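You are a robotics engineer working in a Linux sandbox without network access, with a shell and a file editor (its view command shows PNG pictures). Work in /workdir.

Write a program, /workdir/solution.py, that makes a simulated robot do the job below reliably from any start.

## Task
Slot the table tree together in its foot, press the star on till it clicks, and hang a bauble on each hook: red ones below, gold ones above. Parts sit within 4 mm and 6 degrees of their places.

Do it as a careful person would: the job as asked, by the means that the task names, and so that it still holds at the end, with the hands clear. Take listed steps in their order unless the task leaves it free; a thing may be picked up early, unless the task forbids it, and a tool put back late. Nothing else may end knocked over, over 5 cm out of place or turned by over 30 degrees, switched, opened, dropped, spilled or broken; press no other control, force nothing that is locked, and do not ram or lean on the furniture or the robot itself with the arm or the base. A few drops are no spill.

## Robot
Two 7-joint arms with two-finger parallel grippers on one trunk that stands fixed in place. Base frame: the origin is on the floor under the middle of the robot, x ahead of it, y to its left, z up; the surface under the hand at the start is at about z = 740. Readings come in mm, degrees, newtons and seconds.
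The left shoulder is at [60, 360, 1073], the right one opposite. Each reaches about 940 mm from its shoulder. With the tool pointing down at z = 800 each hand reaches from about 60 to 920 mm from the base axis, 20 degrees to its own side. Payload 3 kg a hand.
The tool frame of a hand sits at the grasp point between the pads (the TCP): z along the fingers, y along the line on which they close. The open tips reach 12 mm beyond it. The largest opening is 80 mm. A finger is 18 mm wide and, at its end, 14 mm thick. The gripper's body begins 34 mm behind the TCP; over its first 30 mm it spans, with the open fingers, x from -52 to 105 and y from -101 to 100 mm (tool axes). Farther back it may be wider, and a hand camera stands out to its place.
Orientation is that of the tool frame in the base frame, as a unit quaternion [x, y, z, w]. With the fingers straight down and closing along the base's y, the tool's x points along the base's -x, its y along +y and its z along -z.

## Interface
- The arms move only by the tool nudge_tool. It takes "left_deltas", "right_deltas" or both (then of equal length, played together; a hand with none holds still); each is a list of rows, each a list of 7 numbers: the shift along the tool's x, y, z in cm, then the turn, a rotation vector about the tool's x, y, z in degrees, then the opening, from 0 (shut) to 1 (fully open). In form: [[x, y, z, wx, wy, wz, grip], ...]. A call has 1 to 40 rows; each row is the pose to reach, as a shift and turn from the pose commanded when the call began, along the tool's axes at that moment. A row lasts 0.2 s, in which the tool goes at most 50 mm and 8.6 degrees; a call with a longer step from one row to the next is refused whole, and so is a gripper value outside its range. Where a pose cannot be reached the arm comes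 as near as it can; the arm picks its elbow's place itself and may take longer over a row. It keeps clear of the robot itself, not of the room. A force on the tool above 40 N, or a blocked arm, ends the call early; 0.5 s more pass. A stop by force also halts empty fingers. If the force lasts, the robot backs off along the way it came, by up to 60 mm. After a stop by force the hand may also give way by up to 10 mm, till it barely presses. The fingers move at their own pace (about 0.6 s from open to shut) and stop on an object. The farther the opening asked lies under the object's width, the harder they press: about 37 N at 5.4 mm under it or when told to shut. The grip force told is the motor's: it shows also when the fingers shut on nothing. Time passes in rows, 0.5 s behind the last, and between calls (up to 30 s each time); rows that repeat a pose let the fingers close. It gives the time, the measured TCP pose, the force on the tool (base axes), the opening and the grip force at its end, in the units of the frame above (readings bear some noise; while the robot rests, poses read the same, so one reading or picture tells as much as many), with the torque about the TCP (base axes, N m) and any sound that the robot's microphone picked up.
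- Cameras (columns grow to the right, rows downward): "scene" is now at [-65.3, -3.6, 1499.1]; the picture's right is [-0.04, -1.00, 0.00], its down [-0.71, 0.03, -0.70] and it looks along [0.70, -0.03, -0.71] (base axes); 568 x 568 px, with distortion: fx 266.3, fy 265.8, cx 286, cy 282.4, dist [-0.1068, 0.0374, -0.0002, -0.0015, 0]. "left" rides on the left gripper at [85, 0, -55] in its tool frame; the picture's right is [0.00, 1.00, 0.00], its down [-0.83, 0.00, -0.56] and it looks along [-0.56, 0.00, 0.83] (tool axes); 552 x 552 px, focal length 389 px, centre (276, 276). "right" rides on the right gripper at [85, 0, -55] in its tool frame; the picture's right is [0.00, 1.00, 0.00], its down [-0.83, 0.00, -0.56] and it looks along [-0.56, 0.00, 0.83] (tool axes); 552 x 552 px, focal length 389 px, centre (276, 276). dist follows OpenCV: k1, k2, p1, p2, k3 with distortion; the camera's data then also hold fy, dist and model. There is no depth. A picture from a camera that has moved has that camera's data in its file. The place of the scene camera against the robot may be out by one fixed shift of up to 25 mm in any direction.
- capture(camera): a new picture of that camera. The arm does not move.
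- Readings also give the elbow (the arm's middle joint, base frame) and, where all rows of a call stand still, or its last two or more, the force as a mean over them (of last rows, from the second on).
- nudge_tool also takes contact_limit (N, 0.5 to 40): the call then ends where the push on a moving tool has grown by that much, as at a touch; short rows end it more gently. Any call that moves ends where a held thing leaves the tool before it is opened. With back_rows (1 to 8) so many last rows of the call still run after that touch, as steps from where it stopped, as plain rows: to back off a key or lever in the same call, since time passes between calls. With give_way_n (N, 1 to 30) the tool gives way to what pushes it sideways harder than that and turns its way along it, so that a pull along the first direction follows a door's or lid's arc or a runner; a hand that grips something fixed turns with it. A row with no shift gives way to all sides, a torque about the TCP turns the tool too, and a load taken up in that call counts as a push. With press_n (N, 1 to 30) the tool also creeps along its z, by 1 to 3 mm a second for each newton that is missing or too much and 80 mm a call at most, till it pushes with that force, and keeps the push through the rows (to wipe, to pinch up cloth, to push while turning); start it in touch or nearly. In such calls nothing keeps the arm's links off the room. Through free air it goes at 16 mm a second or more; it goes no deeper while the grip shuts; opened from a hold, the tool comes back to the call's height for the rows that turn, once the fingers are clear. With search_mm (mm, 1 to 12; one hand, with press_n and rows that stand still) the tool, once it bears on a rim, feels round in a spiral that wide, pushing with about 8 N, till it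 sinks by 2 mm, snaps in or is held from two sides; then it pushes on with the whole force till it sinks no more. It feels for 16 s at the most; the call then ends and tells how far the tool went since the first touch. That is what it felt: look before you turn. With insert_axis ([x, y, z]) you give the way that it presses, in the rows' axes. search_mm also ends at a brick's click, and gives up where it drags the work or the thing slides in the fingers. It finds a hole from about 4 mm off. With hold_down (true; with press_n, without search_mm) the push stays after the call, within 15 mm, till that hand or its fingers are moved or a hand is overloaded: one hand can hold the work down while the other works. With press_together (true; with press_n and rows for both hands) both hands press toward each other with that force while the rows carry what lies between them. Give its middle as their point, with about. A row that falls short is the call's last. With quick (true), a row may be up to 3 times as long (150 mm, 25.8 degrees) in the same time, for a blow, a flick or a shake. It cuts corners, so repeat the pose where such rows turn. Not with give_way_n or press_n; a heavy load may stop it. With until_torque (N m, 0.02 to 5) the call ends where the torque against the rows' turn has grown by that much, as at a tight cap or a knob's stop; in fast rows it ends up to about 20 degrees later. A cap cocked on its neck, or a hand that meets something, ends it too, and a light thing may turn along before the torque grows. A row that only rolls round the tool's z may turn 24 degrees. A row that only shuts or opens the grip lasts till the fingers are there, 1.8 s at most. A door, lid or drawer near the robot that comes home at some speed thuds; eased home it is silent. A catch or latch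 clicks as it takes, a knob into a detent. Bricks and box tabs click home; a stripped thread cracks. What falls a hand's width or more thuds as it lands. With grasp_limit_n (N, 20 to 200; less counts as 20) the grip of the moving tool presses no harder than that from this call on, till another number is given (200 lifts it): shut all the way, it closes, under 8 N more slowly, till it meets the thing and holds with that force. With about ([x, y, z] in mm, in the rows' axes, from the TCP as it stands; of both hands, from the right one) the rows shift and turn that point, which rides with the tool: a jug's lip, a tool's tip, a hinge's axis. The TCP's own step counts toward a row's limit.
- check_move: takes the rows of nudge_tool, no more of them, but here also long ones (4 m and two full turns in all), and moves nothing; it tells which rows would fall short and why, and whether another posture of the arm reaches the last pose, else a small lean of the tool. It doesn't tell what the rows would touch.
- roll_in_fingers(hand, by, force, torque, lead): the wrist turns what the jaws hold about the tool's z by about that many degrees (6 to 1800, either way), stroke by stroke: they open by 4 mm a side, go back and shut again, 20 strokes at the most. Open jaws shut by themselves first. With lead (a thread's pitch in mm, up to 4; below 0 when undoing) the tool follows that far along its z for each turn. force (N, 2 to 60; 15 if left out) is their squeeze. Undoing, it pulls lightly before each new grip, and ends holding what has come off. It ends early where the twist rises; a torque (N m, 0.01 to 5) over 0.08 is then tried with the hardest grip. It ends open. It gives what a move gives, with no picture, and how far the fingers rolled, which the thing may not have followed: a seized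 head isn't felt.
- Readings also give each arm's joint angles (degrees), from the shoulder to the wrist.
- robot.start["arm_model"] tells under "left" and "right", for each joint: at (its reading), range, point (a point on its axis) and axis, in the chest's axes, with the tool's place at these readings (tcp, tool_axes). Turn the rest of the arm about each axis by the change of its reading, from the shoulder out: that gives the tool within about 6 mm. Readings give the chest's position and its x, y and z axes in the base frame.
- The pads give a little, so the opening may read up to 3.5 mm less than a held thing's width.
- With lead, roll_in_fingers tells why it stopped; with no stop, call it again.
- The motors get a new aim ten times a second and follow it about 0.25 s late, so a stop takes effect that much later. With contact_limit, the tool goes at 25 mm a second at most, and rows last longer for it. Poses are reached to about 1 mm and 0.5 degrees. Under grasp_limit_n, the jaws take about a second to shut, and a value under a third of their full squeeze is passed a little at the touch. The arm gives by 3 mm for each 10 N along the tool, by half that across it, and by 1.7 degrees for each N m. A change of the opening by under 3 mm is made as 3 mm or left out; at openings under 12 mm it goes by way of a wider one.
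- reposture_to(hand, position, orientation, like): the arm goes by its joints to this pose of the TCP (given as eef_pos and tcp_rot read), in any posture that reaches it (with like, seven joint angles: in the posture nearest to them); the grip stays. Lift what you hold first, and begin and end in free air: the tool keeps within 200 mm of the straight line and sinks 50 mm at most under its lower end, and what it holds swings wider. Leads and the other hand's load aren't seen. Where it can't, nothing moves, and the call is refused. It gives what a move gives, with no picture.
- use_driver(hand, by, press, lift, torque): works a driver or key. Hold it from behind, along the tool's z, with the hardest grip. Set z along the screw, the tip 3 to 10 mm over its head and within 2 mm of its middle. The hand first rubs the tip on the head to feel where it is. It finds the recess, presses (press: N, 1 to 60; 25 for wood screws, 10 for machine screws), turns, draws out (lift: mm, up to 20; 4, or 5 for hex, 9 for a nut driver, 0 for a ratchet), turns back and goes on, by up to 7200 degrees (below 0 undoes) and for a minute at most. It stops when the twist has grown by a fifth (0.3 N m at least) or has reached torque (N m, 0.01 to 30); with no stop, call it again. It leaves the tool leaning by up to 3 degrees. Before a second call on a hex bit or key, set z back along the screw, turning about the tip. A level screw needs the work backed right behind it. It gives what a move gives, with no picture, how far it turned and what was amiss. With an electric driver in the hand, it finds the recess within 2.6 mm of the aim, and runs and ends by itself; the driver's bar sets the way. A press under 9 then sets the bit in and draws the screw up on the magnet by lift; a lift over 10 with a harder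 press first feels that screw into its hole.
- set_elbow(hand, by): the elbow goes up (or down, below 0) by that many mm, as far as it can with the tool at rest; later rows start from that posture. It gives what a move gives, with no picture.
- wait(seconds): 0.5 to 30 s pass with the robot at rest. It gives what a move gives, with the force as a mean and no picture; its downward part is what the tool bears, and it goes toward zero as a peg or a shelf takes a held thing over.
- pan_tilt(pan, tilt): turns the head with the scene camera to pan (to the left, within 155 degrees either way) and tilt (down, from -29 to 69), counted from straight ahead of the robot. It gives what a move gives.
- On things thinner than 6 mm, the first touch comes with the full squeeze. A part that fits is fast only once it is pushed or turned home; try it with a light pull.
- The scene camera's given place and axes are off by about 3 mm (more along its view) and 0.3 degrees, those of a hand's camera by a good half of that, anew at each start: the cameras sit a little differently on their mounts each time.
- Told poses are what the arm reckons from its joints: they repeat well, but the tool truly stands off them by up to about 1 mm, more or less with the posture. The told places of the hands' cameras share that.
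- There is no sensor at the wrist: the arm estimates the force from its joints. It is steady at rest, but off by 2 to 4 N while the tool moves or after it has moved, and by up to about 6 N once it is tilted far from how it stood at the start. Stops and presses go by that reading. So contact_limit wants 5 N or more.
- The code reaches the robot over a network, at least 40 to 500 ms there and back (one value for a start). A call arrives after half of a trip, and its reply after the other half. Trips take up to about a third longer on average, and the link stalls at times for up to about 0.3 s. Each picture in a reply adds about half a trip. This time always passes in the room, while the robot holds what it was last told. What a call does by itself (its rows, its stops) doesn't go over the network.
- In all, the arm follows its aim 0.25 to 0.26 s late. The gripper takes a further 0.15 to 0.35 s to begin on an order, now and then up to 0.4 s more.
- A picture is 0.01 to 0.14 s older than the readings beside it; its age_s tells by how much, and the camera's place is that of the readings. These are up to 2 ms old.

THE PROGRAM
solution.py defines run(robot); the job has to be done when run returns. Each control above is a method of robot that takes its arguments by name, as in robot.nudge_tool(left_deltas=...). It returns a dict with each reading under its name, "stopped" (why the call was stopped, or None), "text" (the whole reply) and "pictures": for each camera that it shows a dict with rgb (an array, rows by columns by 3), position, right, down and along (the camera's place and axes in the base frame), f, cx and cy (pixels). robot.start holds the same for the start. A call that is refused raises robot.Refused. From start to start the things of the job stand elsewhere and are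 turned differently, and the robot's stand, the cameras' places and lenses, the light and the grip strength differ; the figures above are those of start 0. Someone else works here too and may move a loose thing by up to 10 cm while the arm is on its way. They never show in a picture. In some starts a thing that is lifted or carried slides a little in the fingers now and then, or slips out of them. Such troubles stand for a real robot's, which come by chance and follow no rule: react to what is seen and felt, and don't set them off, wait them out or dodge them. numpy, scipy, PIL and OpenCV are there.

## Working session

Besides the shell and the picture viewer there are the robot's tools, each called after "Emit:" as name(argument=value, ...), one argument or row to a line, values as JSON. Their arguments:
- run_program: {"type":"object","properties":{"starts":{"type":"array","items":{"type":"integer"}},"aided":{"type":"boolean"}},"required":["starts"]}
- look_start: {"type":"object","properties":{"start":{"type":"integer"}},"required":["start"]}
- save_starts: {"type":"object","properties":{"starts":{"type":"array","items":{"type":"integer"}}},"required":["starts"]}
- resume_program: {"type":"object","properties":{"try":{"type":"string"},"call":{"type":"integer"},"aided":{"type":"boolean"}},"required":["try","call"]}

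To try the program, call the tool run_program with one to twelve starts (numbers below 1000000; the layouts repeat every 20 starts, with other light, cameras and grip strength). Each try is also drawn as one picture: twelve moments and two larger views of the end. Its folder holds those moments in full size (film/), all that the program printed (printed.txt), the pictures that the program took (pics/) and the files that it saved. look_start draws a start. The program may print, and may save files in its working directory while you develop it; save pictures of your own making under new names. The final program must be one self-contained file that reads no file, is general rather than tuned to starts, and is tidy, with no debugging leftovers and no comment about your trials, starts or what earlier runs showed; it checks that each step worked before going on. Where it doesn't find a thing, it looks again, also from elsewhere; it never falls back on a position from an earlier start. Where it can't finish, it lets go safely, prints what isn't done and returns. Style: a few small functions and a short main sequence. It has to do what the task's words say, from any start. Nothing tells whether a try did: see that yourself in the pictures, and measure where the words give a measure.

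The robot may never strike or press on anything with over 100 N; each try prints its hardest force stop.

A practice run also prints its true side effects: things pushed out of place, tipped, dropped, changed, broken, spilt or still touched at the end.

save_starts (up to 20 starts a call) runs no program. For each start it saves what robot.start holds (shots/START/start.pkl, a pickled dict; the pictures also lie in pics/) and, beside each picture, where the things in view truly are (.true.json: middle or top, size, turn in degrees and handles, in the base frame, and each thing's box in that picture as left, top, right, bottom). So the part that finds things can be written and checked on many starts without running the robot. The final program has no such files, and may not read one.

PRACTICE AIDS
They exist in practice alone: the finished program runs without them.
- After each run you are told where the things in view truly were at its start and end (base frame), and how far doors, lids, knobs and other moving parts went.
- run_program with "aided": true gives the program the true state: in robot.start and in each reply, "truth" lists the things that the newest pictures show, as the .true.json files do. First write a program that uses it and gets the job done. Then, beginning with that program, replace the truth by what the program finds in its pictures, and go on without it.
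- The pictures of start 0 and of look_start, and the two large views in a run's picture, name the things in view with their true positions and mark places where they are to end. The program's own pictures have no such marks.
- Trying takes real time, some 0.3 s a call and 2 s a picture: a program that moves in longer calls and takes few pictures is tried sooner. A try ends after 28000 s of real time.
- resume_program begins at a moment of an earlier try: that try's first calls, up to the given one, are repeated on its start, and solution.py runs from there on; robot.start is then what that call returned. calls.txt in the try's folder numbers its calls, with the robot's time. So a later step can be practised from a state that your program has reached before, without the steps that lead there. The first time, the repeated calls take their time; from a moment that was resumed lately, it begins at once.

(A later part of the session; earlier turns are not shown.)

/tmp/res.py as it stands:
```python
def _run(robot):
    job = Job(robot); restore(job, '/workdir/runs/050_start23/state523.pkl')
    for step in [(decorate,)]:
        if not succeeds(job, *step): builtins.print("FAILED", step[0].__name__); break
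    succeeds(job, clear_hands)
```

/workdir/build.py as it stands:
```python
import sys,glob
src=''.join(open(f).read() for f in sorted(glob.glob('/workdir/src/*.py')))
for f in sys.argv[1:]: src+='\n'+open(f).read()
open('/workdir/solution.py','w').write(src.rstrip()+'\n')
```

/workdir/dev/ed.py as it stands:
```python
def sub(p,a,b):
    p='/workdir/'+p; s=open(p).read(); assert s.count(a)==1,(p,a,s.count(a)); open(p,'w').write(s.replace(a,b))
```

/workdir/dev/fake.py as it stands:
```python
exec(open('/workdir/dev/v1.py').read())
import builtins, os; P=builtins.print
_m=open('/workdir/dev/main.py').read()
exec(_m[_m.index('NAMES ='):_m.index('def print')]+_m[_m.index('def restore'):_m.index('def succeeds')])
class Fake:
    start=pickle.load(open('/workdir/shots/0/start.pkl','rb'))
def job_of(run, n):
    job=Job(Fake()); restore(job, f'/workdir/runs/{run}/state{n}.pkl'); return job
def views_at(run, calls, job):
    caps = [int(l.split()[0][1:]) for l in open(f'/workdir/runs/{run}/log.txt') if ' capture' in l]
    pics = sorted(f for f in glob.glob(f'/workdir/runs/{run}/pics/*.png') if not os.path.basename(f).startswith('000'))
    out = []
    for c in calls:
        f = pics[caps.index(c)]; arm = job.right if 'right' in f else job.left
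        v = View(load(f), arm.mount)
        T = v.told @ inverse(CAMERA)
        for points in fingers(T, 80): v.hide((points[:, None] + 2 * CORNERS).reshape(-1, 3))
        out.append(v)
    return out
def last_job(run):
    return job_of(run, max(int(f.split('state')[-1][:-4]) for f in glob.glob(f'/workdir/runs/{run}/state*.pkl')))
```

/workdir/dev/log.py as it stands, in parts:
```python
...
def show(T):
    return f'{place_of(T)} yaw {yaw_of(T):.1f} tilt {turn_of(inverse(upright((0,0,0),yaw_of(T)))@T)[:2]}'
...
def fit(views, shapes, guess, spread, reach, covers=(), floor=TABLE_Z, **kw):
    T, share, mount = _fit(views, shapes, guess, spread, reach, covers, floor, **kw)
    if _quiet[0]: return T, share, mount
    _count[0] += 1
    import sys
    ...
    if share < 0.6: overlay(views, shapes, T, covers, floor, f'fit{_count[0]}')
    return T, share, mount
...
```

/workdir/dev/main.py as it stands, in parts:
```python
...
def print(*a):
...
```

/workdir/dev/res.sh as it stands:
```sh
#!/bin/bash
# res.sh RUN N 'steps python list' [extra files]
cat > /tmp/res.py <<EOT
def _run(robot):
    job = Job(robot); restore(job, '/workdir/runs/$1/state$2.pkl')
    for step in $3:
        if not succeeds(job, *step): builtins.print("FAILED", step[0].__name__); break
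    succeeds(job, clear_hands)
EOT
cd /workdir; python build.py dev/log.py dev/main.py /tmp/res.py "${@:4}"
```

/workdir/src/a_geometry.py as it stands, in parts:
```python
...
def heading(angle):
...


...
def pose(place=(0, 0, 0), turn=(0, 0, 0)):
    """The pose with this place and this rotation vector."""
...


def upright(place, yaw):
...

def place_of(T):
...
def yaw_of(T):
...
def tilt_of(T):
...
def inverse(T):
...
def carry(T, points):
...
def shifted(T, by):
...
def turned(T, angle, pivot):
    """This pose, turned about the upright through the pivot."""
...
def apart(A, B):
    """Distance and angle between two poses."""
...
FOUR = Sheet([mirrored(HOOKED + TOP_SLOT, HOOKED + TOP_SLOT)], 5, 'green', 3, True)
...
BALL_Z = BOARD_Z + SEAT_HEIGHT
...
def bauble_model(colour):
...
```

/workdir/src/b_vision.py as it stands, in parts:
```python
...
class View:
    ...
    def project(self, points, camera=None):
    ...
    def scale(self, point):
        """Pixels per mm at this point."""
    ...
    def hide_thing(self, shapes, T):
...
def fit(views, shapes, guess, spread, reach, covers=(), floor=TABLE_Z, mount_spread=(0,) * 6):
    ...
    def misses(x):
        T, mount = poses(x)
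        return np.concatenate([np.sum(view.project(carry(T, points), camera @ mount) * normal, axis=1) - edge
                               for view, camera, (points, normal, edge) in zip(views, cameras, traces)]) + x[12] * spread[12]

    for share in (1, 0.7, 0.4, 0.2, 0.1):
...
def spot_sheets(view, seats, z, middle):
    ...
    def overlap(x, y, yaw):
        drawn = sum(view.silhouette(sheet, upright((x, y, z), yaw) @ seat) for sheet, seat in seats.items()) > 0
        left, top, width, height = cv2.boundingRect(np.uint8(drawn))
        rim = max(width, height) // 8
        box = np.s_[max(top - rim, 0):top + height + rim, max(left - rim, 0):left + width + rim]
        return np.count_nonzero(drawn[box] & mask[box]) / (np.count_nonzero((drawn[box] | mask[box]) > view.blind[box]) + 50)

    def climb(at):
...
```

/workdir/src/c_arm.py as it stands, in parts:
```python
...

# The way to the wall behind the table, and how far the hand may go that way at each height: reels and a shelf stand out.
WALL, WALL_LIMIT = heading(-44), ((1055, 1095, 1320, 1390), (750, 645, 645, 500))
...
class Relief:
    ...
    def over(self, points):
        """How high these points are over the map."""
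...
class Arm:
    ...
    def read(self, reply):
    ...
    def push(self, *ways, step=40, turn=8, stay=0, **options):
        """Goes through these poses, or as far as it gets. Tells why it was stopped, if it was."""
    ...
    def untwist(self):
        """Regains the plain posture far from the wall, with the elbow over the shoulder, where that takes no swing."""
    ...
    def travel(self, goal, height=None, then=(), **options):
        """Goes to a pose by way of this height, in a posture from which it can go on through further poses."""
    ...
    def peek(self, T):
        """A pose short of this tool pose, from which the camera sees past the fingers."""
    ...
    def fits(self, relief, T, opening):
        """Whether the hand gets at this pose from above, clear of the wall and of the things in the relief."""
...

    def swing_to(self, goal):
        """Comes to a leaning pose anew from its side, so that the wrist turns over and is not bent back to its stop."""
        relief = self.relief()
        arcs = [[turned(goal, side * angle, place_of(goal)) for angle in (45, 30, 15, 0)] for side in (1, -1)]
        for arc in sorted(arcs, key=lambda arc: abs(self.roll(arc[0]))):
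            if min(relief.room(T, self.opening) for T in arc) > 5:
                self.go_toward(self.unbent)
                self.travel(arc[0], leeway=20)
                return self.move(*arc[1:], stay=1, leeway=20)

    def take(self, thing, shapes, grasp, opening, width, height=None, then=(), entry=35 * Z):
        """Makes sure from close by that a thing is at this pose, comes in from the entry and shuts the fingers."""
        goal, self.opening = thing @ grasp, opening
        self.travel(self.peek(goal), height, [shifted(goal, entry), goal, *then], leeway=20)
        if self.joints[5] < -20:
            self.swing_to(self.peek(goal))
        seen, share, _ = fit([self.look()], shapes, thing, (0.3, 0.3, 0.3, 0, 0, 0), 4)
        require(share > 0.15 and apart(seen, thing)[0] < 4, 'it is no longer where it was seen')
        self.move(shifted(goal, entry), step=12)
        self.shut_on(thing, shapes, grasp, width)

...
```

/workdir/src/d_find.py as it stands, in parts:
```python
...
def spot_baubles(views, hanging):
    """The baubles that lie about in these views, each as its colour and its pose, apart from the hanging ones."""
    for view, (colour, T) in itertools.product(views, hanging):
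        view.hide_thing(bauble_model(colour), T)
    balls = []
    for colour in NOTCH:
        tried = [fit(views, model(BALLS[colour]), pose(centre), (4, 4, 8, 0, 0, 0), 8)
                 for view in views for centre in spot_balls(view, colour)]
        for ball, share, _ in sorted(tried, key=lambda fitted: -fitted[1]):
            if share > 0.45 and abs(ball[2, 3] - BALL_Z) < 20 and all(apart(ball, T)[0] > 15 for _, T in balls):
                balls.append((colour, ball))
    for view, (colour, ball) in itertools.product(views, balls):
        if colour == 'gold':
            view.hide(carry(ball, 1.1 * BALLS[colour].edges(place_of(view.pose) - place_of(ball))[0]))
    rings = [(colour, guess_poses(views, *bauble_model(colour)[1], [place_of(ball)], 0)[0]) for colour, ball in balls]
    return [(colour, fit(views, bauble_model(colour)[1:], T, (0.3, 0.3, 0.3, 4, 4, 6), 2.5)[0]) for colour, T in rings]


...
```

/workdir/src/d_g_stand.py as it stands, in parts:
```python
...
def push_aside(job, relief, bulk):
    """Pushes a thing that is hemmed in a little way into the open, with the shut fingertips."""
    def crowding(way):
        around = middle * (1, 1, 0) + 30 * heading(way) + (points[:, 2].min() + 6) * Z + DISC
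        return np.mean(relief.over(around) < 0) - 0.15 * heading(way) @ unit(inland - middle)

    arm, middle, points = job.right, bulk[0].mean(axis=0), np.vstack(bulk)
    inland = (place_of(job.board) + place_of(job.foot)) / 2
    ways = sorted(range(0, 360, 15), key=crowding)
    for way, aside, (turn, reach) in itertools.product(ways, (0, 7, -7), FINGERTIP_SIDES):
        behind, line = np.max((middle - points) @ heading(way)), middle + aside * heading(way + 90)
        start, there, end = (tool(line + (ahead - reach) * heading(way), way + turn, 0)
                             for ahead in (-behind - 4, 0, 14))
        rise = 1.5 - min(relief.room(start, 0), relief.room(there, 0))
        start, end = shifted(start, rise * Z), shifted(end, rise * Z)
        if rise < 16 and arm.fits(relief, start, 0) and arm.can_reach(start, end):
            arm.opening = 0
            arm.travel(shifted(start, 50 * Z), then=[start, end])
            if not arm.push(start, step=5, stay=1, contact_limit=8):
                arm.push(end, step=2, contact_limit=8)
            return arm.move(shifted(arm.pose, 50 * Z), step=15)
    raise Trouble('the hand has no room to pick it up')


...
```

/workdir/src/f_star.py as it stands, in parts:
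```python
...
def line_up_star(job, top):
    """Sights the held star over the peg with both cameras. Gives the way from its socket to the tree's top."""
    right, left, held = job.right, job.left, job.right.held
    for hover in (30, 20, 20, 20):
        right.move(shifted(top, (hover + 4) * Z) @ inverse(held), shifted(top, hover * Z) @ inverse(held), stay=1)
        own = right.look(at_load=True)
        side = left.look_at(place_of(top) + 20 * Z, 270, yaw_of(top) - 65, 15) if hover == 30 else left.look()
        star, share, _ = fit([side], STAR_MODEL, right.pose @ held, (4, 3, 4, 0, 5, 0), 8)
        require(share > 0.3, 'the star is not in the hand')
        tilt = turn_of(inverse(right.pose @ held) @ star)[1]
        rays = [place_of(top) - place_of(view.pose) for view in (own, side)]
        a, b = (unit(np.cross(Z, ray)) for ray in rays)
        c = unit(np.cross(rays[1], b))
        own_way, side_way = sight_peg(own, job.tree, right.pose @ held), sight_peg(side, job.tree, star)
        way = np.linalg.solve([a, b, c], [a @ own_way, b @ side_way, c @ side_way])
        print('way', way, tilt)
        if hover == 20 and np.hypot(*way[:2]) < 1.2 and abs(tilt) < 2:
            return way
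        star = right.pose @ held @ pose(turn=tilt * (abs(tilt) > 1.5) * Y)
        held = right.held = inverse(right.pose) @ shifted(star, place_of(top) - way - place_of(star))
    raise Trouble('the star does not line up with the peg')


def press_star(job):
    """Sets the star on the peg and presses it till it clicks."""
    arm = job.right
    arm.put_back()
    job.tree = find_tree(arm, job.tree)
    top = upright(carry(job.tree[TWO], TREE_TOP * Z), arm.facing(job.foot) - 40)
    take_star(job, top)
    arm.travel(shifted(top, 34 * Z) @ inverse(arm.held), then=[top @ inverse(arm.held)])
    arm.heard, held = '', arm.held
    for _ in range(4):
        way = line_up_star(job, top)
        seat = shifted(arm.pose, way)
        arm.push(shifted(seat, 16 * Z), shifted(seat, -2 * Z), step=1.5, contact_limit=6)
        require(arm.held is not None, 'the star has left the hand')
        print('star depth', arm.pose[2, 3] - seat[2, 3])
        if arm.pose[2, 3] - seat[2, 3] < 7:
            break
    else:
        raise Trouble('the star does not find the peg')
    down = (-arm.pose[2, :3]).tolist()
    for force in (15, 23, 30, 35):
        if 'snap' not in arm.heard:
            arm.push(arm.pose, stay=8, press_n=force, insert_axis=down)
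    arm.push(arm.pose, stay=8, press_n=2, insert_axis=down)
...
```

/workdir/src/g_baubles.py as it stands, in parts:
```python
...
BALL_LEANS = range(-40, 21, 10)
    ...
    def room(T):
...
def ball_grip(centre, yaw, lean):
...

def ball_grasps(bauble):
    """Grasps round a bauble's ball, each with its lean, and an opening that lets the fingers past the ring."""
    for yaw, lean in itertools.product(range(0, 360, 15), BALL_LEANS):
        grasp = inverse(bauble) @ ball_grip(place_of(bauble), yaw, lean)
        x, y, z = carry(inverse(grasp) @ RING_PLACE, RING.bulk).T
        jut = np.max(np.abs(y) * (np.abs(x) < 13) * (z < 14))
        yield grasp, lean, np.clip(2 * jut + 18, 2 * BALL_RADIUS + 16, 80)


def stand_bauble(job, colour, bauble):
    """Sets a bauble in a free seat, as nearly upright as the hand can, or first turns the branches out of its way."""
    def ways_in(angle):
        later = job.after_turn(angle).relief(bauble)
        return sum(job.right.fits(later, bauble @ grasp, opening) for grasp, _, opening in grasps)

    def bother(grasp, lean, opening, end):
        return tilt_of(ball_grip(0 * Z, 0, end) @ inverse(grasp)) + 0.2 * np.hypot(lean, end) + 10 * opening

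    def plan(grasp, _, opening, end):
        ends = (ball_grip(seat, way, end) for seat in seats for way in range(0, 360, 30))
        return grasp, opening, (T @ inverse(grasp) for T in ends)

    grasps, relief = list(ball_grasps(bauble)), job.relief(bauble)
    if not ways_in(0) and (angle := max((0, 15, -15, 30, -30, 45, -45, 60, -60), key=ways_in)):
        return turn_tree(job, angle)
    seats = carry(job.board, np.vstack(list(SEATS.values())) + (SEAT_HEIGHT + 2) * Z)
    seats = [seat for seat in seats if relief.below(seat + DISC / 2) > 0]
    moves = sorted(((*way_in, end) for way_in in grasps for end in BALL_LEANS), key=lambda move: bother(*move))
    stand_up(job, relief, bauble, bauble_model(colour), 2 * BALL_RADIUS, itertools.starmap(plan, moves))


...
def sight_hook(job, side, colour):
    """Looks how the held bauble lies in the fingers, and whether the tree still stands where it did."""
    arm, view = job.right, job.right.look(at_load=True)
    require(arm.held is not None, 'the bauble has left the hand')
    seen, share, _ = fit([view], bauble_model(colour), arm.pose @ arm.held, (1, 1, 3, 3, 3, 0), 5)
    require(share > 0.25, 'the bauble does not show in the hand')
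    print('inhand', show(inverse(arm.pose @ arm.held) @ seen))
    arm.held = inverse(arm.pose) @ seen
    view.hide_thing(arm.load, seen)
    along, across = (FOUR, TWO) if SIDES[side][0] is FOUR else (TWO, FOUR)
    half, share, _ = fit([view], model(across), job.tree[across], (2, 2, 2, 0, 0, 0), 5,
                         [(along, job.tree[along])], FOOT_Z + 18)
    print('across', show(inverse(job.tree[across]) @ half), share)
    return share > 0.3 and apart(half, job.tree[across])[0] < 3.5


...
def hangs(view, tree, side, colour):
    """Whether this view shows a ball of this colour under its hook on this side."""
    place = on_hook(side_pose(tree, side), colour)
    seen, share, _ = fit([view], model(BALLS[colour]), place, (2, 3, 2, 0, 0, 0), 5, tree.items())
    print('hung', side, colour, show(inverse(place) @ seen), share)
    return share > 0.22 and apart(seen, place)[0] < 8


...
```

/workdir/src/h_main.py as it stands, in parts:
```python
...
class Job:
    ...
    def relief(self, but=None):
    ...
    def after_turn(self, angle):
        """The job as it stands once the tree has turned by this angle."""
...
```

```bash
cd /workdir && grep -B5 "fell short by [23] mm, 19" runs/054_start24/log.txt | grep -v "capture\|spot_b" | sed 's/F=[^]]*]//' | cut -c1-200; grep -B6 -A2 "fit20 take" runs/054_start24/log.txt | grep -v "capture\|spot_b"| sed 's/F=[^]]*]//' | cut -c1-200
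```

```text
  #350 t=1132.2 r 11  p=[592.3, -155.6, 840.1]  w=34.3 q=[64, 37, -44, 140, -14, -26, 45] 
  #352 t=1135.6 r 12  p=[490.0, -18.7, 1079.6]  w=34.3 q=[137, 2, -99, 118, 2, 62, 17] 
  #354 t=1139.3 r 14  p=[591.1, -157.7, 839.1]  w=34.3 q=[140, -52, -113, 132, 59, -22, -110] 
  #355 t=1141.0 r 7  p=[594.1, -157.0, 842.6]  w=34.3 q=[164, -38, -136, 138, 33, -33, -47] 
hang_bauble: the right hand fell short by 3 mm, 19 degrees
--
  #390 t=1191.6 r 11  p=[591.4, -155.2, 840.9]  w=34.0 q=[18, 31, 15, 136, 43, -33, -23] 
  #392 t=1195.9 r 12  p=[489.0, -20.9, 1079.4]  w=34.0 q=[126, 23, -95, 117, 25, 67, 0] 
  #394 t=1199.6 r 14  p=[592.6, -155.2, 839.7]  w=34.0 q=[139, -54, -111, 131, 62, -23, -115] 
  #395 t=1201.1 r 7  p=[592.8, -156.0, 842.2]  w=34.0 q=[163, -38, -136, 138, 32, -33, -46] 
hang_bauble: the right hand fell short by 2 mm, 19 degrees
--
  #429 t=1251.3 r 11  p=[593.1, -156.2, 840.7]  w=33.8 q=[29, 30, 2, 138, 36, -29, -12] 
  #431 t=1255.2 r 12  p=[489.0, -19.3, 1079.6]  w=33.8 q=[123, 31, -95, 116, 33, 71, -5] 
  #433 t=1258.8 r 14  p=[594.1, -154.2, 838.7]  w=33.8 q=[141, -51, -114, 132, 57, -20, -108] 
  #434 t=1260.5 r 7  p=[593.7, -155.9, 841.6]  w=33.8 q=[164, -38, -135, 138, 35, -32, -48] 
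hang_bauble: the right hand fell short by 2 mm, 19 degrees
  #465 t=1305.5 r 11  p=[617.3, -166.7, 867.5]  w=79.9 q=[58, 30, -40, 120, 33, 38, -52] 
  #468 t=1309.7 r 11  p=[592.7, -154.9, 840.1]  w=34.0 q=[79, 43, -48, 121, 137, 6, -92] 
  fit20 take gold n=1 share=0.84 [ 633.9 -149.9  766.6] yaw 25.0 tilt [0.1 0.4]
  #470 t=1311.4 r 4  p=[630.4, -151.4, 829.1]  w=34.0 q=[73, 44, -48, 120, 127, 23, -102] 
  #471 t=1313.7 r 8 {'contact_limit': 10} p=[630.2, -152.4, 794.6]  w=34.0 q=[72, 49, -47, 119, 134, 26, -106] 
```

```bash
cd /workdir && python - <<'E'
exec(open('/workdir/dev/ed.py').read())
s=open('/workdir/src/c_arm.py').read()
a=s.index('    def swing_to'); b=s.index('    def take(')
new='''    def ease_wrist(self, T):
        """If the wrist is bent back near its stop at this pose, comes to it anew from a side, so that it turns over."""
        for side in (1, -1):
            arc = [turned(T, side * angle, place_of(T)) for angle in (45, 30, 15, 0)]
            if self.joints[5] < -20 and min(self.relief().room(way, self.opening) for way in arc) > 5:
                self.untwist()
                self.travel(arc[0], leeway=40)
                self.push(*arc[1:], stay=1)

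'''
open('/workdir/src/c_arm.py','w').write(s[:a]+new+s[b:])
sub('src/c_arm.py','''goal, *then], leeway=20)
        if self.joints[5] < -20:
            self.swing_to(self.peek(goal))
''','''goal, *then], leeway=40)
        self.ease_wrist(self.peek(goal))
''')
sub('src/d_find.py','''    for view, (colour, T) in itertools.product(views, hanging):
        view.hide_thing(bauble_model(colour), T)
''','''    def distinct(a, b):
        return np.linalg.norm(a - b) > 15 and all(
            np.linalg.norm(view.project(a) - view.project(b)) > 7 * view.scale(a) for view in views)

    for view, (colour, T) in itertools.product(views, hanging):
        view.hide_thing(bauble_model(colour), T)
''')
sub('src/d_find.py','''            if share > 0.45 and abs(ball[2, 3] - BALL_Z) < 20 and all(apart(ball, T)[0] > 15 for _, T in balls):
''','''            centre = place_of(ball)
            if share > 0.45 and abs(centre[2] - BALL_Z) < 20 and all(distinct(centre, place_of(T)) for _, T in balls):
''')
sub('src/g_baubles.py','''def ball_grasps(bauble):''','''def ball_grasps(bauble, board):''')
sub('src/g_baubles.py','''    for yaw, lean in itertools.product(range(0, 360, 15), BALL_LEANS):
        grasp = inverse(bauble) @ ball_grip(place_of(bauble), yaw, lean)
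''','''    for yaw, lean, aside in itertools.product(yaw_of(board) + np.arange(0, 360, 15), BALL_LEANS, (0, 4, -4)):
        grasp = inverse(bauble) @ ball_grip(place_of(bauble) + aside * heading(yaw), yaw, lean)
''')
sub('src/g_baubles.py','''        return tilt_of(ball_grip(0 * Z, 0, end) @ inverse(grasp)) + 0.2 * np.hypot(lean, end) + 10 * opening
''','''        off_centre = np.linalg.norm(carry(grasp, 6 * Z))
        return tilt_of(ball_grip(0 * Z, 0, end) @ inverse(grasp)) + np.hypot(lean, end) / 5 + 10 * (opening + off_centre)
''')
sub('src/g_baubles.py','list(ball_grasps(bauble))','list(ball_grasps(bauble, job.board))')
sub('src/g_baubles.py','''        ends = (ball_grip(seat, way, end) for seat in seats for way in range(0, 360, 30))
        return grasp, opening, (T @ inverse(grasp) for T in ends)
''','''        turns = (ball_grip(0 * Z, way, end) @ inverse(grasp) for way in range(0, 360, 30))
        return grasp, opening, (shifted(T, seat - place_of(T)) for T in turns for seat in seats)
''')
sub('src/d_g_stand.py','inland = (place_of(job.board) + place_of(job.foot)) / 2','inland = place_of(job.foot) + 165 * heading(148)')
sub('src/d_g_stand.py','if rise < 16 and','if rise < 18 and')
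E
cat > dev/v14.py <<'E'
exec(open('/workdir/dev/fake.py').read())
def lying(p,yaw,flip=0,t=109): return upright(p,yaw)@pose(turn=t*X)
for n,p,yaws in ((0,(570,-59,753),(81,-99)),(630,(621,-5,753),(-27,153))):
    job=job_of('054_start24',n); job.loose=[]
    P('board',show(job.board),'tree',show(job.tree[FOUR]), 'in board', carry(inverse(job.board),np.array(p,float)))
    for yaw in yaws:
        B=lying(p,yaw); g=list(ball_grasps(B,job.board)); t=time.time()
        P(yaw,[int(sum(job.right.fits(r,B@G,o) for G,_,o in g)) for r in [job.after_turn(a).relief(B) for a in (0,15,-15,30,-30,45,-45,60,-60)]], round(time.time()-t,1))
E
python dev/v14.py
```

```text
board [ 576.5 -175.2  756. ] yaw -154.0 tilt [0. 0.] tree [718.3   9.  746.2] yaw 23.1 tilt [-0.1  0.2] in board [ -45.1 -107.3   -3. ]
81 [0, 3, 1, 5, 1, 8, 8, 10, 6] 0.6
-99 [0, 3, 1, 5, 1, 8, 8, 10, 6] 0.5
board [ 576.5 -175.2  756. ] yaw -154.0 tilt [0. 0.] tree [722.4  12.  746.2] yaw -74.2 tilt [0.1 0.1] in board [-114.6 -133.5   -3. ]
-27 [0, 0, 1, 17, 5, 16, 16, 3, 20] 0.5
153 [0, 1, 1, 16, 5, 16, 16, 4, 20] 0.5
```

```bash
cd /workdir && cat > dev/lg3.sh <<'E'
#!/bin/bash
grep -v "capture\|inhand\|across\|sight_hook\|fit[0-9]* hangs\|elbow\|reposture\|hung .* 0.0$" /workdir/runs/$1/log.txt | sed -n "/${2:-==}/,\$p" | awk '/ check /{c++; next} c{print "  (" c " checks failed)"; c=0} !/^  #[0-9]+ t=/ || /stopped|heard/' | sed 's/F=[^]]*]//; s/ q=\[[^]]*\]//; s/stopped in row.*asked.*/touch/; s/the commanded pose.*//; s/fit_halves \([0-9.]*\) four \(\[[^]]*\]\) yaw \([-0-9.]*\).*/tree \1 \2 \3/; s/spot_baubles//; s/\. */ /g' | cut -c1-${3:-150}
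E
sed -i 's#s/\\. \*/ /g#s/\\.[0-9]\\([] ,]\\)/\\1/g; s/  */ /g#' dev/lg3.sh; chmod +x dev/lg3.sh; dev/res.sh 050_start24 384 '[(decorate,)]'
```

```text
(no output)
```

Emit:
resume_program(
  try="050_start24",
  call=384,
  aided=true,
)

```text
start 24: the program ran to its end; ended at 1243 s after 424 calls; force stops 0; side effects: none; picture: runs/056_start24/film.png
truly, at the start (base frame, mm): tree foot middle [722.0, 8.0, 750.0], turned -146.0 degrees; four-hook tree half middle [858.0, 118.0, 844.0], turned -167.0 degrees; two-hook tree half middle [861.0, 201.0, 850.0], turned -167.0 degrees; hanging bauble middle [605.0, -95.0, 776.0], turned -154.0 degrees; hanging bauble middle [577.0, -175.0, 776.0], turned -154.0 degrees; hanging bauble middle [551.0, -121.0, 776.0], turned -154.0 degrees; hanging bauble middle [631.0, -149.0, 776.0], turned -154.0 degrees; hanging bauble middle [497.0, -147.0, 776.0], turned -154.0 degrees; hanging bauble middle [523.0, -201.0, 776.0], turned -154.0 degrees; tree star middle [604.0, -229.0, 785.0], turned 116.0 degrees; bauble board middle [577.0, -175.0, 751.0], turned -154.0 degrees
truly, at the end (base frame, mm): tree foot middle [716.0, 10.0, 750.0], turned -151.0 degrees; four-hook tree half middle [714.0, 13.0, 846.0], turned -151.0 degrees; two-hook tree half middle [709.0, 23.0, 852.0], turned 118.0 degrees; hanging bauble middle [783.0, 50.0, 795.0], turned 29.0 degrees; hanging bauble middle [646.0, -27.0, 795.0], turned 29.0 degrees; hanging bauble middle [658.0, -19.0, 856.0], turned -151.0 degrees; hanging bauble middle [683.0, 70.0, 853.0], turned 120.0 degrees; hanging bauble middle [678.0, 79.0, 793.0], turned 118.0 degrees; hanging bauble middle [769.0, 44.0, 855.0], turned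 29.0 degrees; tree star middle [711.0, 18.0, 976.0], turned 74.0 degrees; bauble board middle [577.0, -178.0, 751.0], turned -155.0 degrees
```

```bash
cd /workdir && grep "fit_halves\|GRIP right w=[78]\|==" runs/056_start24/log.txt | cut -c1-150 | tail -22
```

```text
== decorate [] call 0 t 579.6
== hang_bauble ['left', 'red'] call 0 t 579.6
  fit_halves 0.76 four [718.1   9.  746.5] yaw 23.1 tilt [0.  0.2] two [718.    9.2 746.3] yaw -65.3 tilt [-0.1  0.1]
  #29 GRIP right w=8.1 t=621.8 p=[718.5, 8.3, 984.8]
  fit_halves 0.80 four [718.4   7.5 746.2] yaw 68.1 tilt [-0.1 -0. ] two [717.2   7.8 746.4] yaw -20.1 tilt [-0.   0.2]
  #126 GRIP right w=8.1 t=790.4 p=[717.5, 7.6, 984.3]
  fit_halves 0.88 four [717.3   9.6 745.6] yaw -176.7 tilt [-0.1  0.1] two [716.7   7.7 746.9] yaw 94.2 tilt [-0.2 -0. ]
  #142 GRIP right w=8.1 t=816.4 p=[715.9, 7.9, 985.7]
  fit_halves 0.81 four [715.7   8.4 746.1] yaw -62.6 tilt [0.1 0.1] two [715.3   8.2 746. ] yaw -151.3 tilt [-0.  -0.2]
== hang_bauble ['left', 'gold'] call 173 t 861.9
  fit_halves 0.77 four [715.7   8.9 746.6] yaw -62.1 tilt [0.  0.1] two [715.7   8.5 746.4] yaw -151.5 tilt [ 0.  -0.2]
== hang_bauble ['near', 'red'] call 211 t 912.0
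  fit_halves 0.70 four [715.9   9.1 746.3] yaw -62.3 tilt [0.  0.1] two [715.7   9.1 746.2] yaw -151.4 tilt [-0.  -0.2]
  #240 GRIP right w=8.1 t=952.0 p=[716.4, 9.2, 984.8]
  fit_halves 0.81 four [715.7   7.8 746.2] yaw -104.9 tilt [-0.  -0.1] two [715.6   8.7 746.4] yaw 164.1 tilt [-0.1 -0.1]
  #320 GRIP right w=8.1 t=1088.4 p=[716.2, 8.2, 983.5]
  fit_halves 0.84 four [713.7   9.  746.2] yaw -150.7 tilt [ 2.  -0.3] two [714.4   9.2 747.1] yaw 118.6 tilt [-0.1  2.3]
== hang_bauble ['near', 'gold'] call 351 t 1134.4
  fit_halves 0.82 four [713.7   9.4 746.8] yaw -150.7 tilt [ 2.  -0.2] two [714.4   9.5 747.6] yaw 118.6 tilt [-0.1  2.3]
== check_baubles [] call 413 t 1226.5
== clear_hands [] call 424 t 1243.1
```

View /workdir/runs/056_start24/film.png

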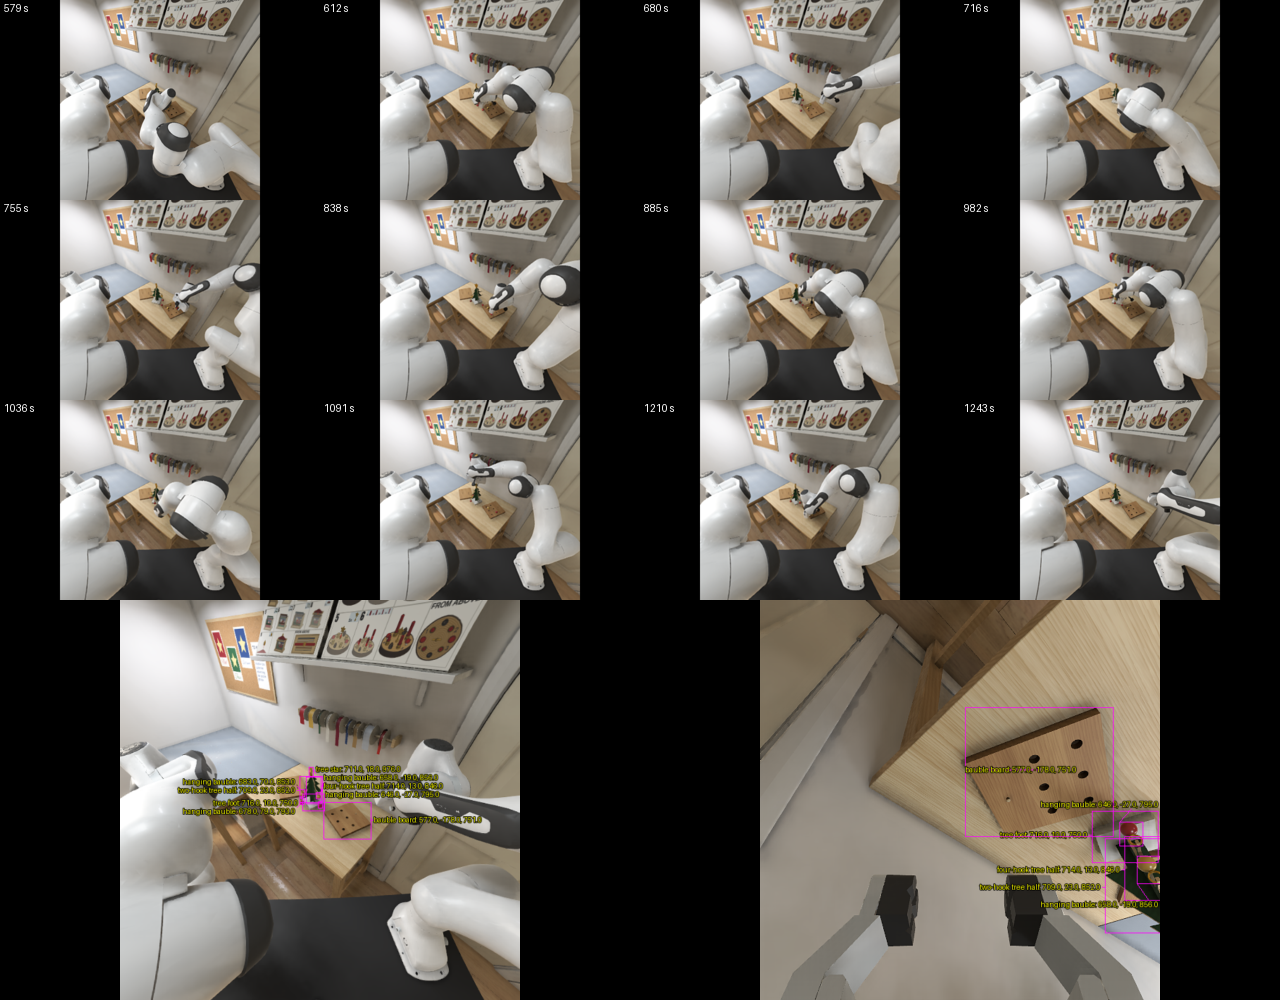

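```bash
cd /workdir && grep -A12 "#31[4-6] t" runs/056_start24/log.txt | grep -v capture | head -14 | cut -c1-190; for r in runs/03[048]* runs/039* runs/05[0356]*; do [ -f $r/log.txt ] && grep fit_halves $r/log.txt | tail -1 | sed 's/.*four[^t]*tilt \(\[[^]]*\]\).*tilt/\1/' | tr '\n' ' '; done
```

```text
  #316 t=1082.2 r 13  p=[715.4, 7.9, 1044.7] F=[-1.4, -0.9, -0.9] w=32.1 q=[10, 45, 32, 61, -22, 80, 29] 
  fit20 take gold n=1 share=0.57 [716.1   8.1 946.5] yaw 29.6 tilt [0. 0.]
  #318 t=1083.8 r 3  p=[716.1, 8.5, 1020.4] F=[0.6, -1.9, -0.5] w=32.1 q=[9, 47, 34, 63, -25, 77, 10] 
  #319 t=1086.3 r 9 {'contact_limit': 10} p=[716.2, 8.4, 983.7] F=[1.1, -3.0, 0.0] w=32.1 q=[8, 47, 33, 67, -25, 72, 11] 
  #320 GRIP right w=8.1 t=1088.4 p=[716.2, 8.2, 983.5]
  #320 t=1088.4 r 4  p=[716.2, 8.2, 983.5] F=[0.8, -2.9, -0.1] w=8.1 q=[8, 47, 33, 67, -25, 72, 11] 
  #321 t=1091.1 r 10  p=[716.1, 8.2, 984.7] F=[0.6, -2.5, 0.9] w=8.1 q=[12, 46, 27, 67, -20, 71, 54] 
  #322 t=1093.0 r 4  p=[716.0, 8.3, 984.7] F=[0.7, -2.4, 0.9] w=32.1 q=[12, 46, 27, 67, -20, 71, 54] 
  #323 t=1094.3 r 3  p=[716.0, 8.1, 1029.8] F=[1.6, -0.4, -0.5] w=32.1 q=[13, 44, 27, 63, -19, 77, 53] 
  #325 t=1098.6 r 14  p=[611.0, -133.7, 1020.2] F=[-0.2, -0.7, 1.3] w=79.7 q=[-36, 9, 57, 126, 10, 34, -46] 
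  #328 t=1102.1 r 11  p=[536.1, 10.1, 1019.9] F=[1.7, -1.6, -1.1] w=79.7 q=[-7, 10, 48, 122, -33, 39, 64] 
[ 0.  -0.1] [-0.3  0. ] [ 0.1 -0. ] [-0.1  0.1] [ 0.1 -0.1] [ 0.1 -0. ] [-0.1 -0. ] [-0. -0.] [-0.   0.2] [-0.1  0. ] [-0.  -0.1] [-0.  -0.1] [ 0. -0.] [ 0.1 -0. ] [0.1 0. ] [-0.   0.1] [0.  0.2] [-0.1  0.2] [ 0.1 -0.3] [-0. -0.] [0.  0.1] [0. 0.] [0.1 0. ] [0.1 0.1] [ 0.  -0.1] [ 0. -0.] [ 0.1 -0.1] [-0.1  0.1] [0. 0.] [-0.2  0.1]   fit_halves 0.09 two [641.9  91.4 742.6] yaw 57.7 tilt [-0.1 -0.1]   fit_halves 0.67 two [920.3 192.2 744.5] yaw 20.0 tilt [-0.  0.] [ 0.2 -0. ] [0.1 0.2] [0. 0.] [ 0.1 -0.1] [ 0.  -0.3] [-0.3  0.1] [0.  0.2] [0. 0.] [-0. -0.] [-0.  0.] [2.9 0. ] [0.  0.1] [-0.  -0.2] [-0.1  0.1] [ 0.  -0.1] [ 0. -0.] [ 0.1 -0.1] [ 0.  -0.3] [0.1 0.1] [-0.1  0.1] [0.1 0.1] [-0.   0.1] [ 0.1 -0.1] [-0.2  0.1] [ 2.  -0.2] [-0.1  2.3] 
```

```bash
cd /workdir && for r in runs/0[2-5]*; do [ -f $r/log.txt ] && python3 - $r <<'E'
import sys,re
r=sys.argv[1]; L=open(r+'/log.txt').read().split('\n'); last=0
for i,l in enumerate(L):
    m=re.search(r'fit_halves ([\d.]+) four.*?tilt \[ *([-\d.]+) +([-\d.]+) *\] two.*tilt \[ *([-\d.]+) +([-\d.]+)',l)
    if m and float(m[1])>0.55 and '== press_star' in '\n'.join(L[:i]):
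        t=max(abs(float(m[k])) for k in (2,3,4,5))
        if (t>1)!=(last>1): print(r[5:],i+1,t)
        last=t
E
done
```

```text
029_start23 133 2.6
```

```bash
cd /workdir && grep -c . runs/056_start24/log.txt; for r in runs/0[2-5]*; do [ -f $r/log.txt ] && grep -n "fit_halves 0.[6-9]" $r/log.txt | grep "four.*two" | grep "tilt \[ *-\?[1-9]\|tilt \[[^]]* -\?[1-9]\.[0-9 ]*\]" | head -2 | sed "s#^#$r #" | cut -c1-190; done; sed -n 118,133p runs/029_start23/log.txt | grep -v capture| cut -c1-200
```

```text
427
runs/029_start23 133:  fit_halves 0.79 four [750.6   8.3 746.8] yaw -133.0 tilt [ 2.4 -0. ] two [751.4   8.4 747.5] yaw 136.7 tilt [-0.1  2.6]
runs/029_start23 141:  fit_halves 0.82 four [750.3   8.5 747.2] yaw -132.9 tilt [2.5 0.1] two [751.6   8.6 746.8] yaw 136.7 tilt [0.2 2.6]
runs/034_start31 54:  fit_halves 0.88 four [869.4 177.4 743.9] yaw -124.8 tilt [0.1 0. ] two [822.3 249.8 743.5] yaw -124.7 tilt [ 3.  -0.1]
runs/034_start31 55:  fit_halves 0.65 four [822.4 249.8 743.5] yaw 55.3 tilt [-3.   0.1] two [869.3 177.4 744. ] yaw 55.2 tilt [-0.1 -0. ]
runs/038_start38 62:  fit_halves 0.83 four [865.8 109.  745.2] yaw -134.3 tilt [ 0.  -0.1] two [831.3 188.3 745. ] yaw -134.7 tilt [-1.7 -0.1]
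runs/038_start38 63:  fit_halves 0.63 four [831.3 188.4 745. ] yaw 45.3 tilt [1.7 0.1] two [865.8 109.  745.3] yaw 45.7 tilt [-0.1  0. ]
runs/042_start27 62:  fit_halves 0.60 four [904.2 172.1 745.9] yaw 23.6 tilt [-3.  -0.1] two [906.6  86.  746.1] yaw 24.1 tilt [-0.1  0.1]
runs/042_start27 63:  fit_halves 0.76 four [906.7  86.  746. ] yaw -155.8 tilt [0.1 0. ] two [904.1 172.1 746. ] yaw -156.4 tilt [3.  0.1]
runs/042_start31 62:  fit_halves 0.85 four [866.3 181.7 743.5] yaw -124.6 tilt [ 2.9 -0.1] two [818.4 254.3 743.5] yaw -124.6 tilt [-0.1 -0.1]
runs/042_start31 63:  fit_halves 0.62 four [818.5 254.3 743.5] yaw 55.4 tilt [0. 0.] two [865.9 181.6 743.8] yaw 55.4 tilt [-2.9  0.1]
runs/050_start21 62:  fit_halves 0.61 four [920.6 192.2 744.7] yaw 20.3 tilt [2.9 0. ] two [918.8 105.8 744.8] yaw 20.6 tilt [0.  0.1]
runs/050_start21 63:  fit_halves 0.78 four [919.  105.9 744.8] yaw -159.3 tilt [0.  0.1] two [920.6 192.3 744.8] yaw -159.7 tilt [-2.9  0. ]
runs/056_start24 315:  fit_halves 0.84 four [713.7   9.  746.2] yaw -150.7 tilt [ 2.  -0.3] two [714.4   9.2 747.1] yaw 118.6 tilt [-0.1  2.3]
runs/056_start24 348:  fit_halves 0.82 four [713.7   9.4 746.8] yaw -150.7 tilt [ 2.  -0.2] two [714.4   9.5 747.6] yaw 118.6 tilt [-0.1  2.3]
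== hang_bauble ('left', 'gold') call 296 t 412.5
  spot_baubles r[424. -42.]63 g[394. -95.]64 g[477. -72.]63
  fit47 take_bauble gold n=1 share=0.65 [394.4 -94.7 765.9] yaw 64.6 tilt [-2.  -4.7]
  fit48 take gold n=1 share=0.69 [394.6 -94.7 766. ] yaw 64.6 tilt [-2.  -4.7]
  #307 GRIP right w=18.6 t=425.4 p=[390.9, -99.4, 793.5]
  fit49 sight_hook gold n=1 share=0.66 [674.5 -31.4 853.9] yaw 27.2 tilt [ 0.9 -0.3]
inhand [0.  0.3 0.9] yaw -0.0 tilt [ 0.8 -0.5]
  fit50 sight_hook green n=1 share=0.81 [751.1   7.5 746.4] yaw -61.9 tilt [-0.  0.]
across [-0.2 -0.4 -0.2] yaw 0.0 tilt [ 0. -0.] 0.8074866310160428
  fit51 hang_bauble gold n=1 share=0.72 [698.2 -21.4 845.8] yaw 27.4 tilt [-3.1  1.2]
hung [ 1.2 -1.5 -0.3] yaw 0.2 tilt [-3.2  1. ] 0.7211538461538461
== hang_bauble ('near', 'red') call 316 t 437.6
  spot_baubles r[424. -42.]57 g[476. -72.]59
  fit52 take gold n=1 share=0.61 [752.4   7.9 946.5] yaw 54.7 tilt [0. 0.]
  #325 GRIP right w=8.0 t=449.9 p=[752.0, 7.3, 984.2]
  fit_halves 0.79 four [750.6   8.3 746.8] yaw -133.0 tilt [ 2.4 -0. ] two [751.4   8.4 747.5] yaw 136.7 tilt [-0.1  2.6]
```

```bash
cd /workdir && python - <<'E'
exec(open('/workdir/dev/ed.py').read())
sub('src/f_star.py',"        print('way', way, tilt)\n","")
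sub('src/f_star.py',"        print('star depth', arm.pose[2, 3] - seat[2, 3])\n","")
sub('src/g_baubles.py',"    print('inhand', show(inverse(arm.pose @ arm.held) @ seen))\n","")
sub('src/g_baubles.py',"    print('across', show(inverse(job.tree[across]) @ half), share)\n","")
sub('src/g_baubles.py',"    print('hung', side, colour, show(inverse(place) @ seen), share)\n","")
E
cat > build.py <<'E'
import sys,glob
src='\n\n\n'.join(open(f).read().strip('\n') for f in sorted(glob.glob('/workdir/src/*.py')))+'\n'
for f in sys.argv[1:]: src+='\n'+open(f).read()
open('/workdir/solution.py','w').write(src.rstrip()+'\n')
E
python build.py; awk 'length>120{print FILENAME": "FNR": "length}' src/*.py; grep -n "print" solution.py; python - <<'E'
import ast,re
s=open('/workdir/solution.py').read(); t=ast.parse(s)
defs=[n.name for n in ast.walk(t) if isinstance(n,(ast.FunctionDef,ast.ClassDef))]+[x.id for n in t.body if isinstance(n,ast.Assign) for tg in n.targets for x in ast.walk(tg) if isinstance(x,ast.Name)]
print([d for d in defs if len(re.findall(r'\b'+d+r'\b',s))<2])
for f in ast.walk(t):
    if isinstance(f,ast.FunctionDef):
        names=[n.id for n in ast.walk(f) if isinstance(n,ast.Name) and isinstance(n.ctx,ast.Load)]
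        st=[a.arg for a in f.args.args]+[n.id for n in ast.walk(f) if isinstance(n,ast.Name) and isinstance(n.ctx,ast.Store)]
        u=[a for a in set(st) if a not in names and a not in('_','self')]
        if u: print(f.name,u)
print(len(s.splitlines()))
E
```

```text
src/b_vision.py: 135: 125
src/b_vision.py: 204: 125
src/c_arm.py: 8: 121
src/g_baubles.py: 98: 121
1645:            print(f'{step.__name__}: {trouble}')
1674:    print(f'Not done: {", ".join(left)}.' if left else 'The tree is done.')
['run']
press_star ['held']
1674
```

```bash
cd /workdir && python - <<'E'
exec(open('/workdir/dev/ed.py').read())
sub('src/f_star.py',"    arm.heard, held = '', arm.held\n","    arm.heard = ''\n")
sub('src/b_vision.py','''        return np.concatenate([np.sum(view.project(carry(T, points), camera @ mount) * normal, axis=1) - edge
                               for view, camera, (points, normal, edge) in zip(views, cameras, traces)]) + x[12] * spread[12]
''','''        each = [np.sum(view.project(carry(T, points), camera @ mount) * normal, axis=1) - edge
                for view, camera, (points, normal, edge) in zip(views, cameras, traces)]
        return np.concatenate(each) + x[12] * spread[12]
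''')
sub('src/b_vision.py','''        return np.count_nonzero(drawn[box] & mask[box]) / (np.count_nonzero((drawn[box] | mask[box]) > view.blind[box]) + 50)
''','''        both, either = drawn[box] & mask[box], (drawn[box] | mask[box]) > view.blind[box]
        return np.count_nonzero(both) / (np.count_nonzero(either) + 50)
''')
sub('src/c_arm.py','''# The way to the wall behind the table, and how far the hand may go that way at each height: reels and a shelf stand out.''','''# The way to the wall behind the table, and how far the hand may go that way at each height, past reels and a shelf.''')
sub('src/g_baubles.py','''        off_centre = np.linalg.norm(carry(grasp, 6 * Z))
        return tilt_of(ball_grip(0 * Z, 0, end) @ inverse(grasp)) + np.hypot(lean, end) / 5 + 10 * (opening + off_centre)
''','''        tilt, off_centre = tilt_of(ball_grip(0 * Z, 0, end) @ inverse(grasp)), np.linalg.norm(carry(grasp, 6 * Z))
        return tilt + np.hypot(lean, end) / 5 + 10 * (opening + off_centre)
''')
E
python build.py && cp solution.py final_candidate1.py && python build.py dev/log.py dev/main.py dev/plan3.py dev/sab.py
```

```text
(no output)
```

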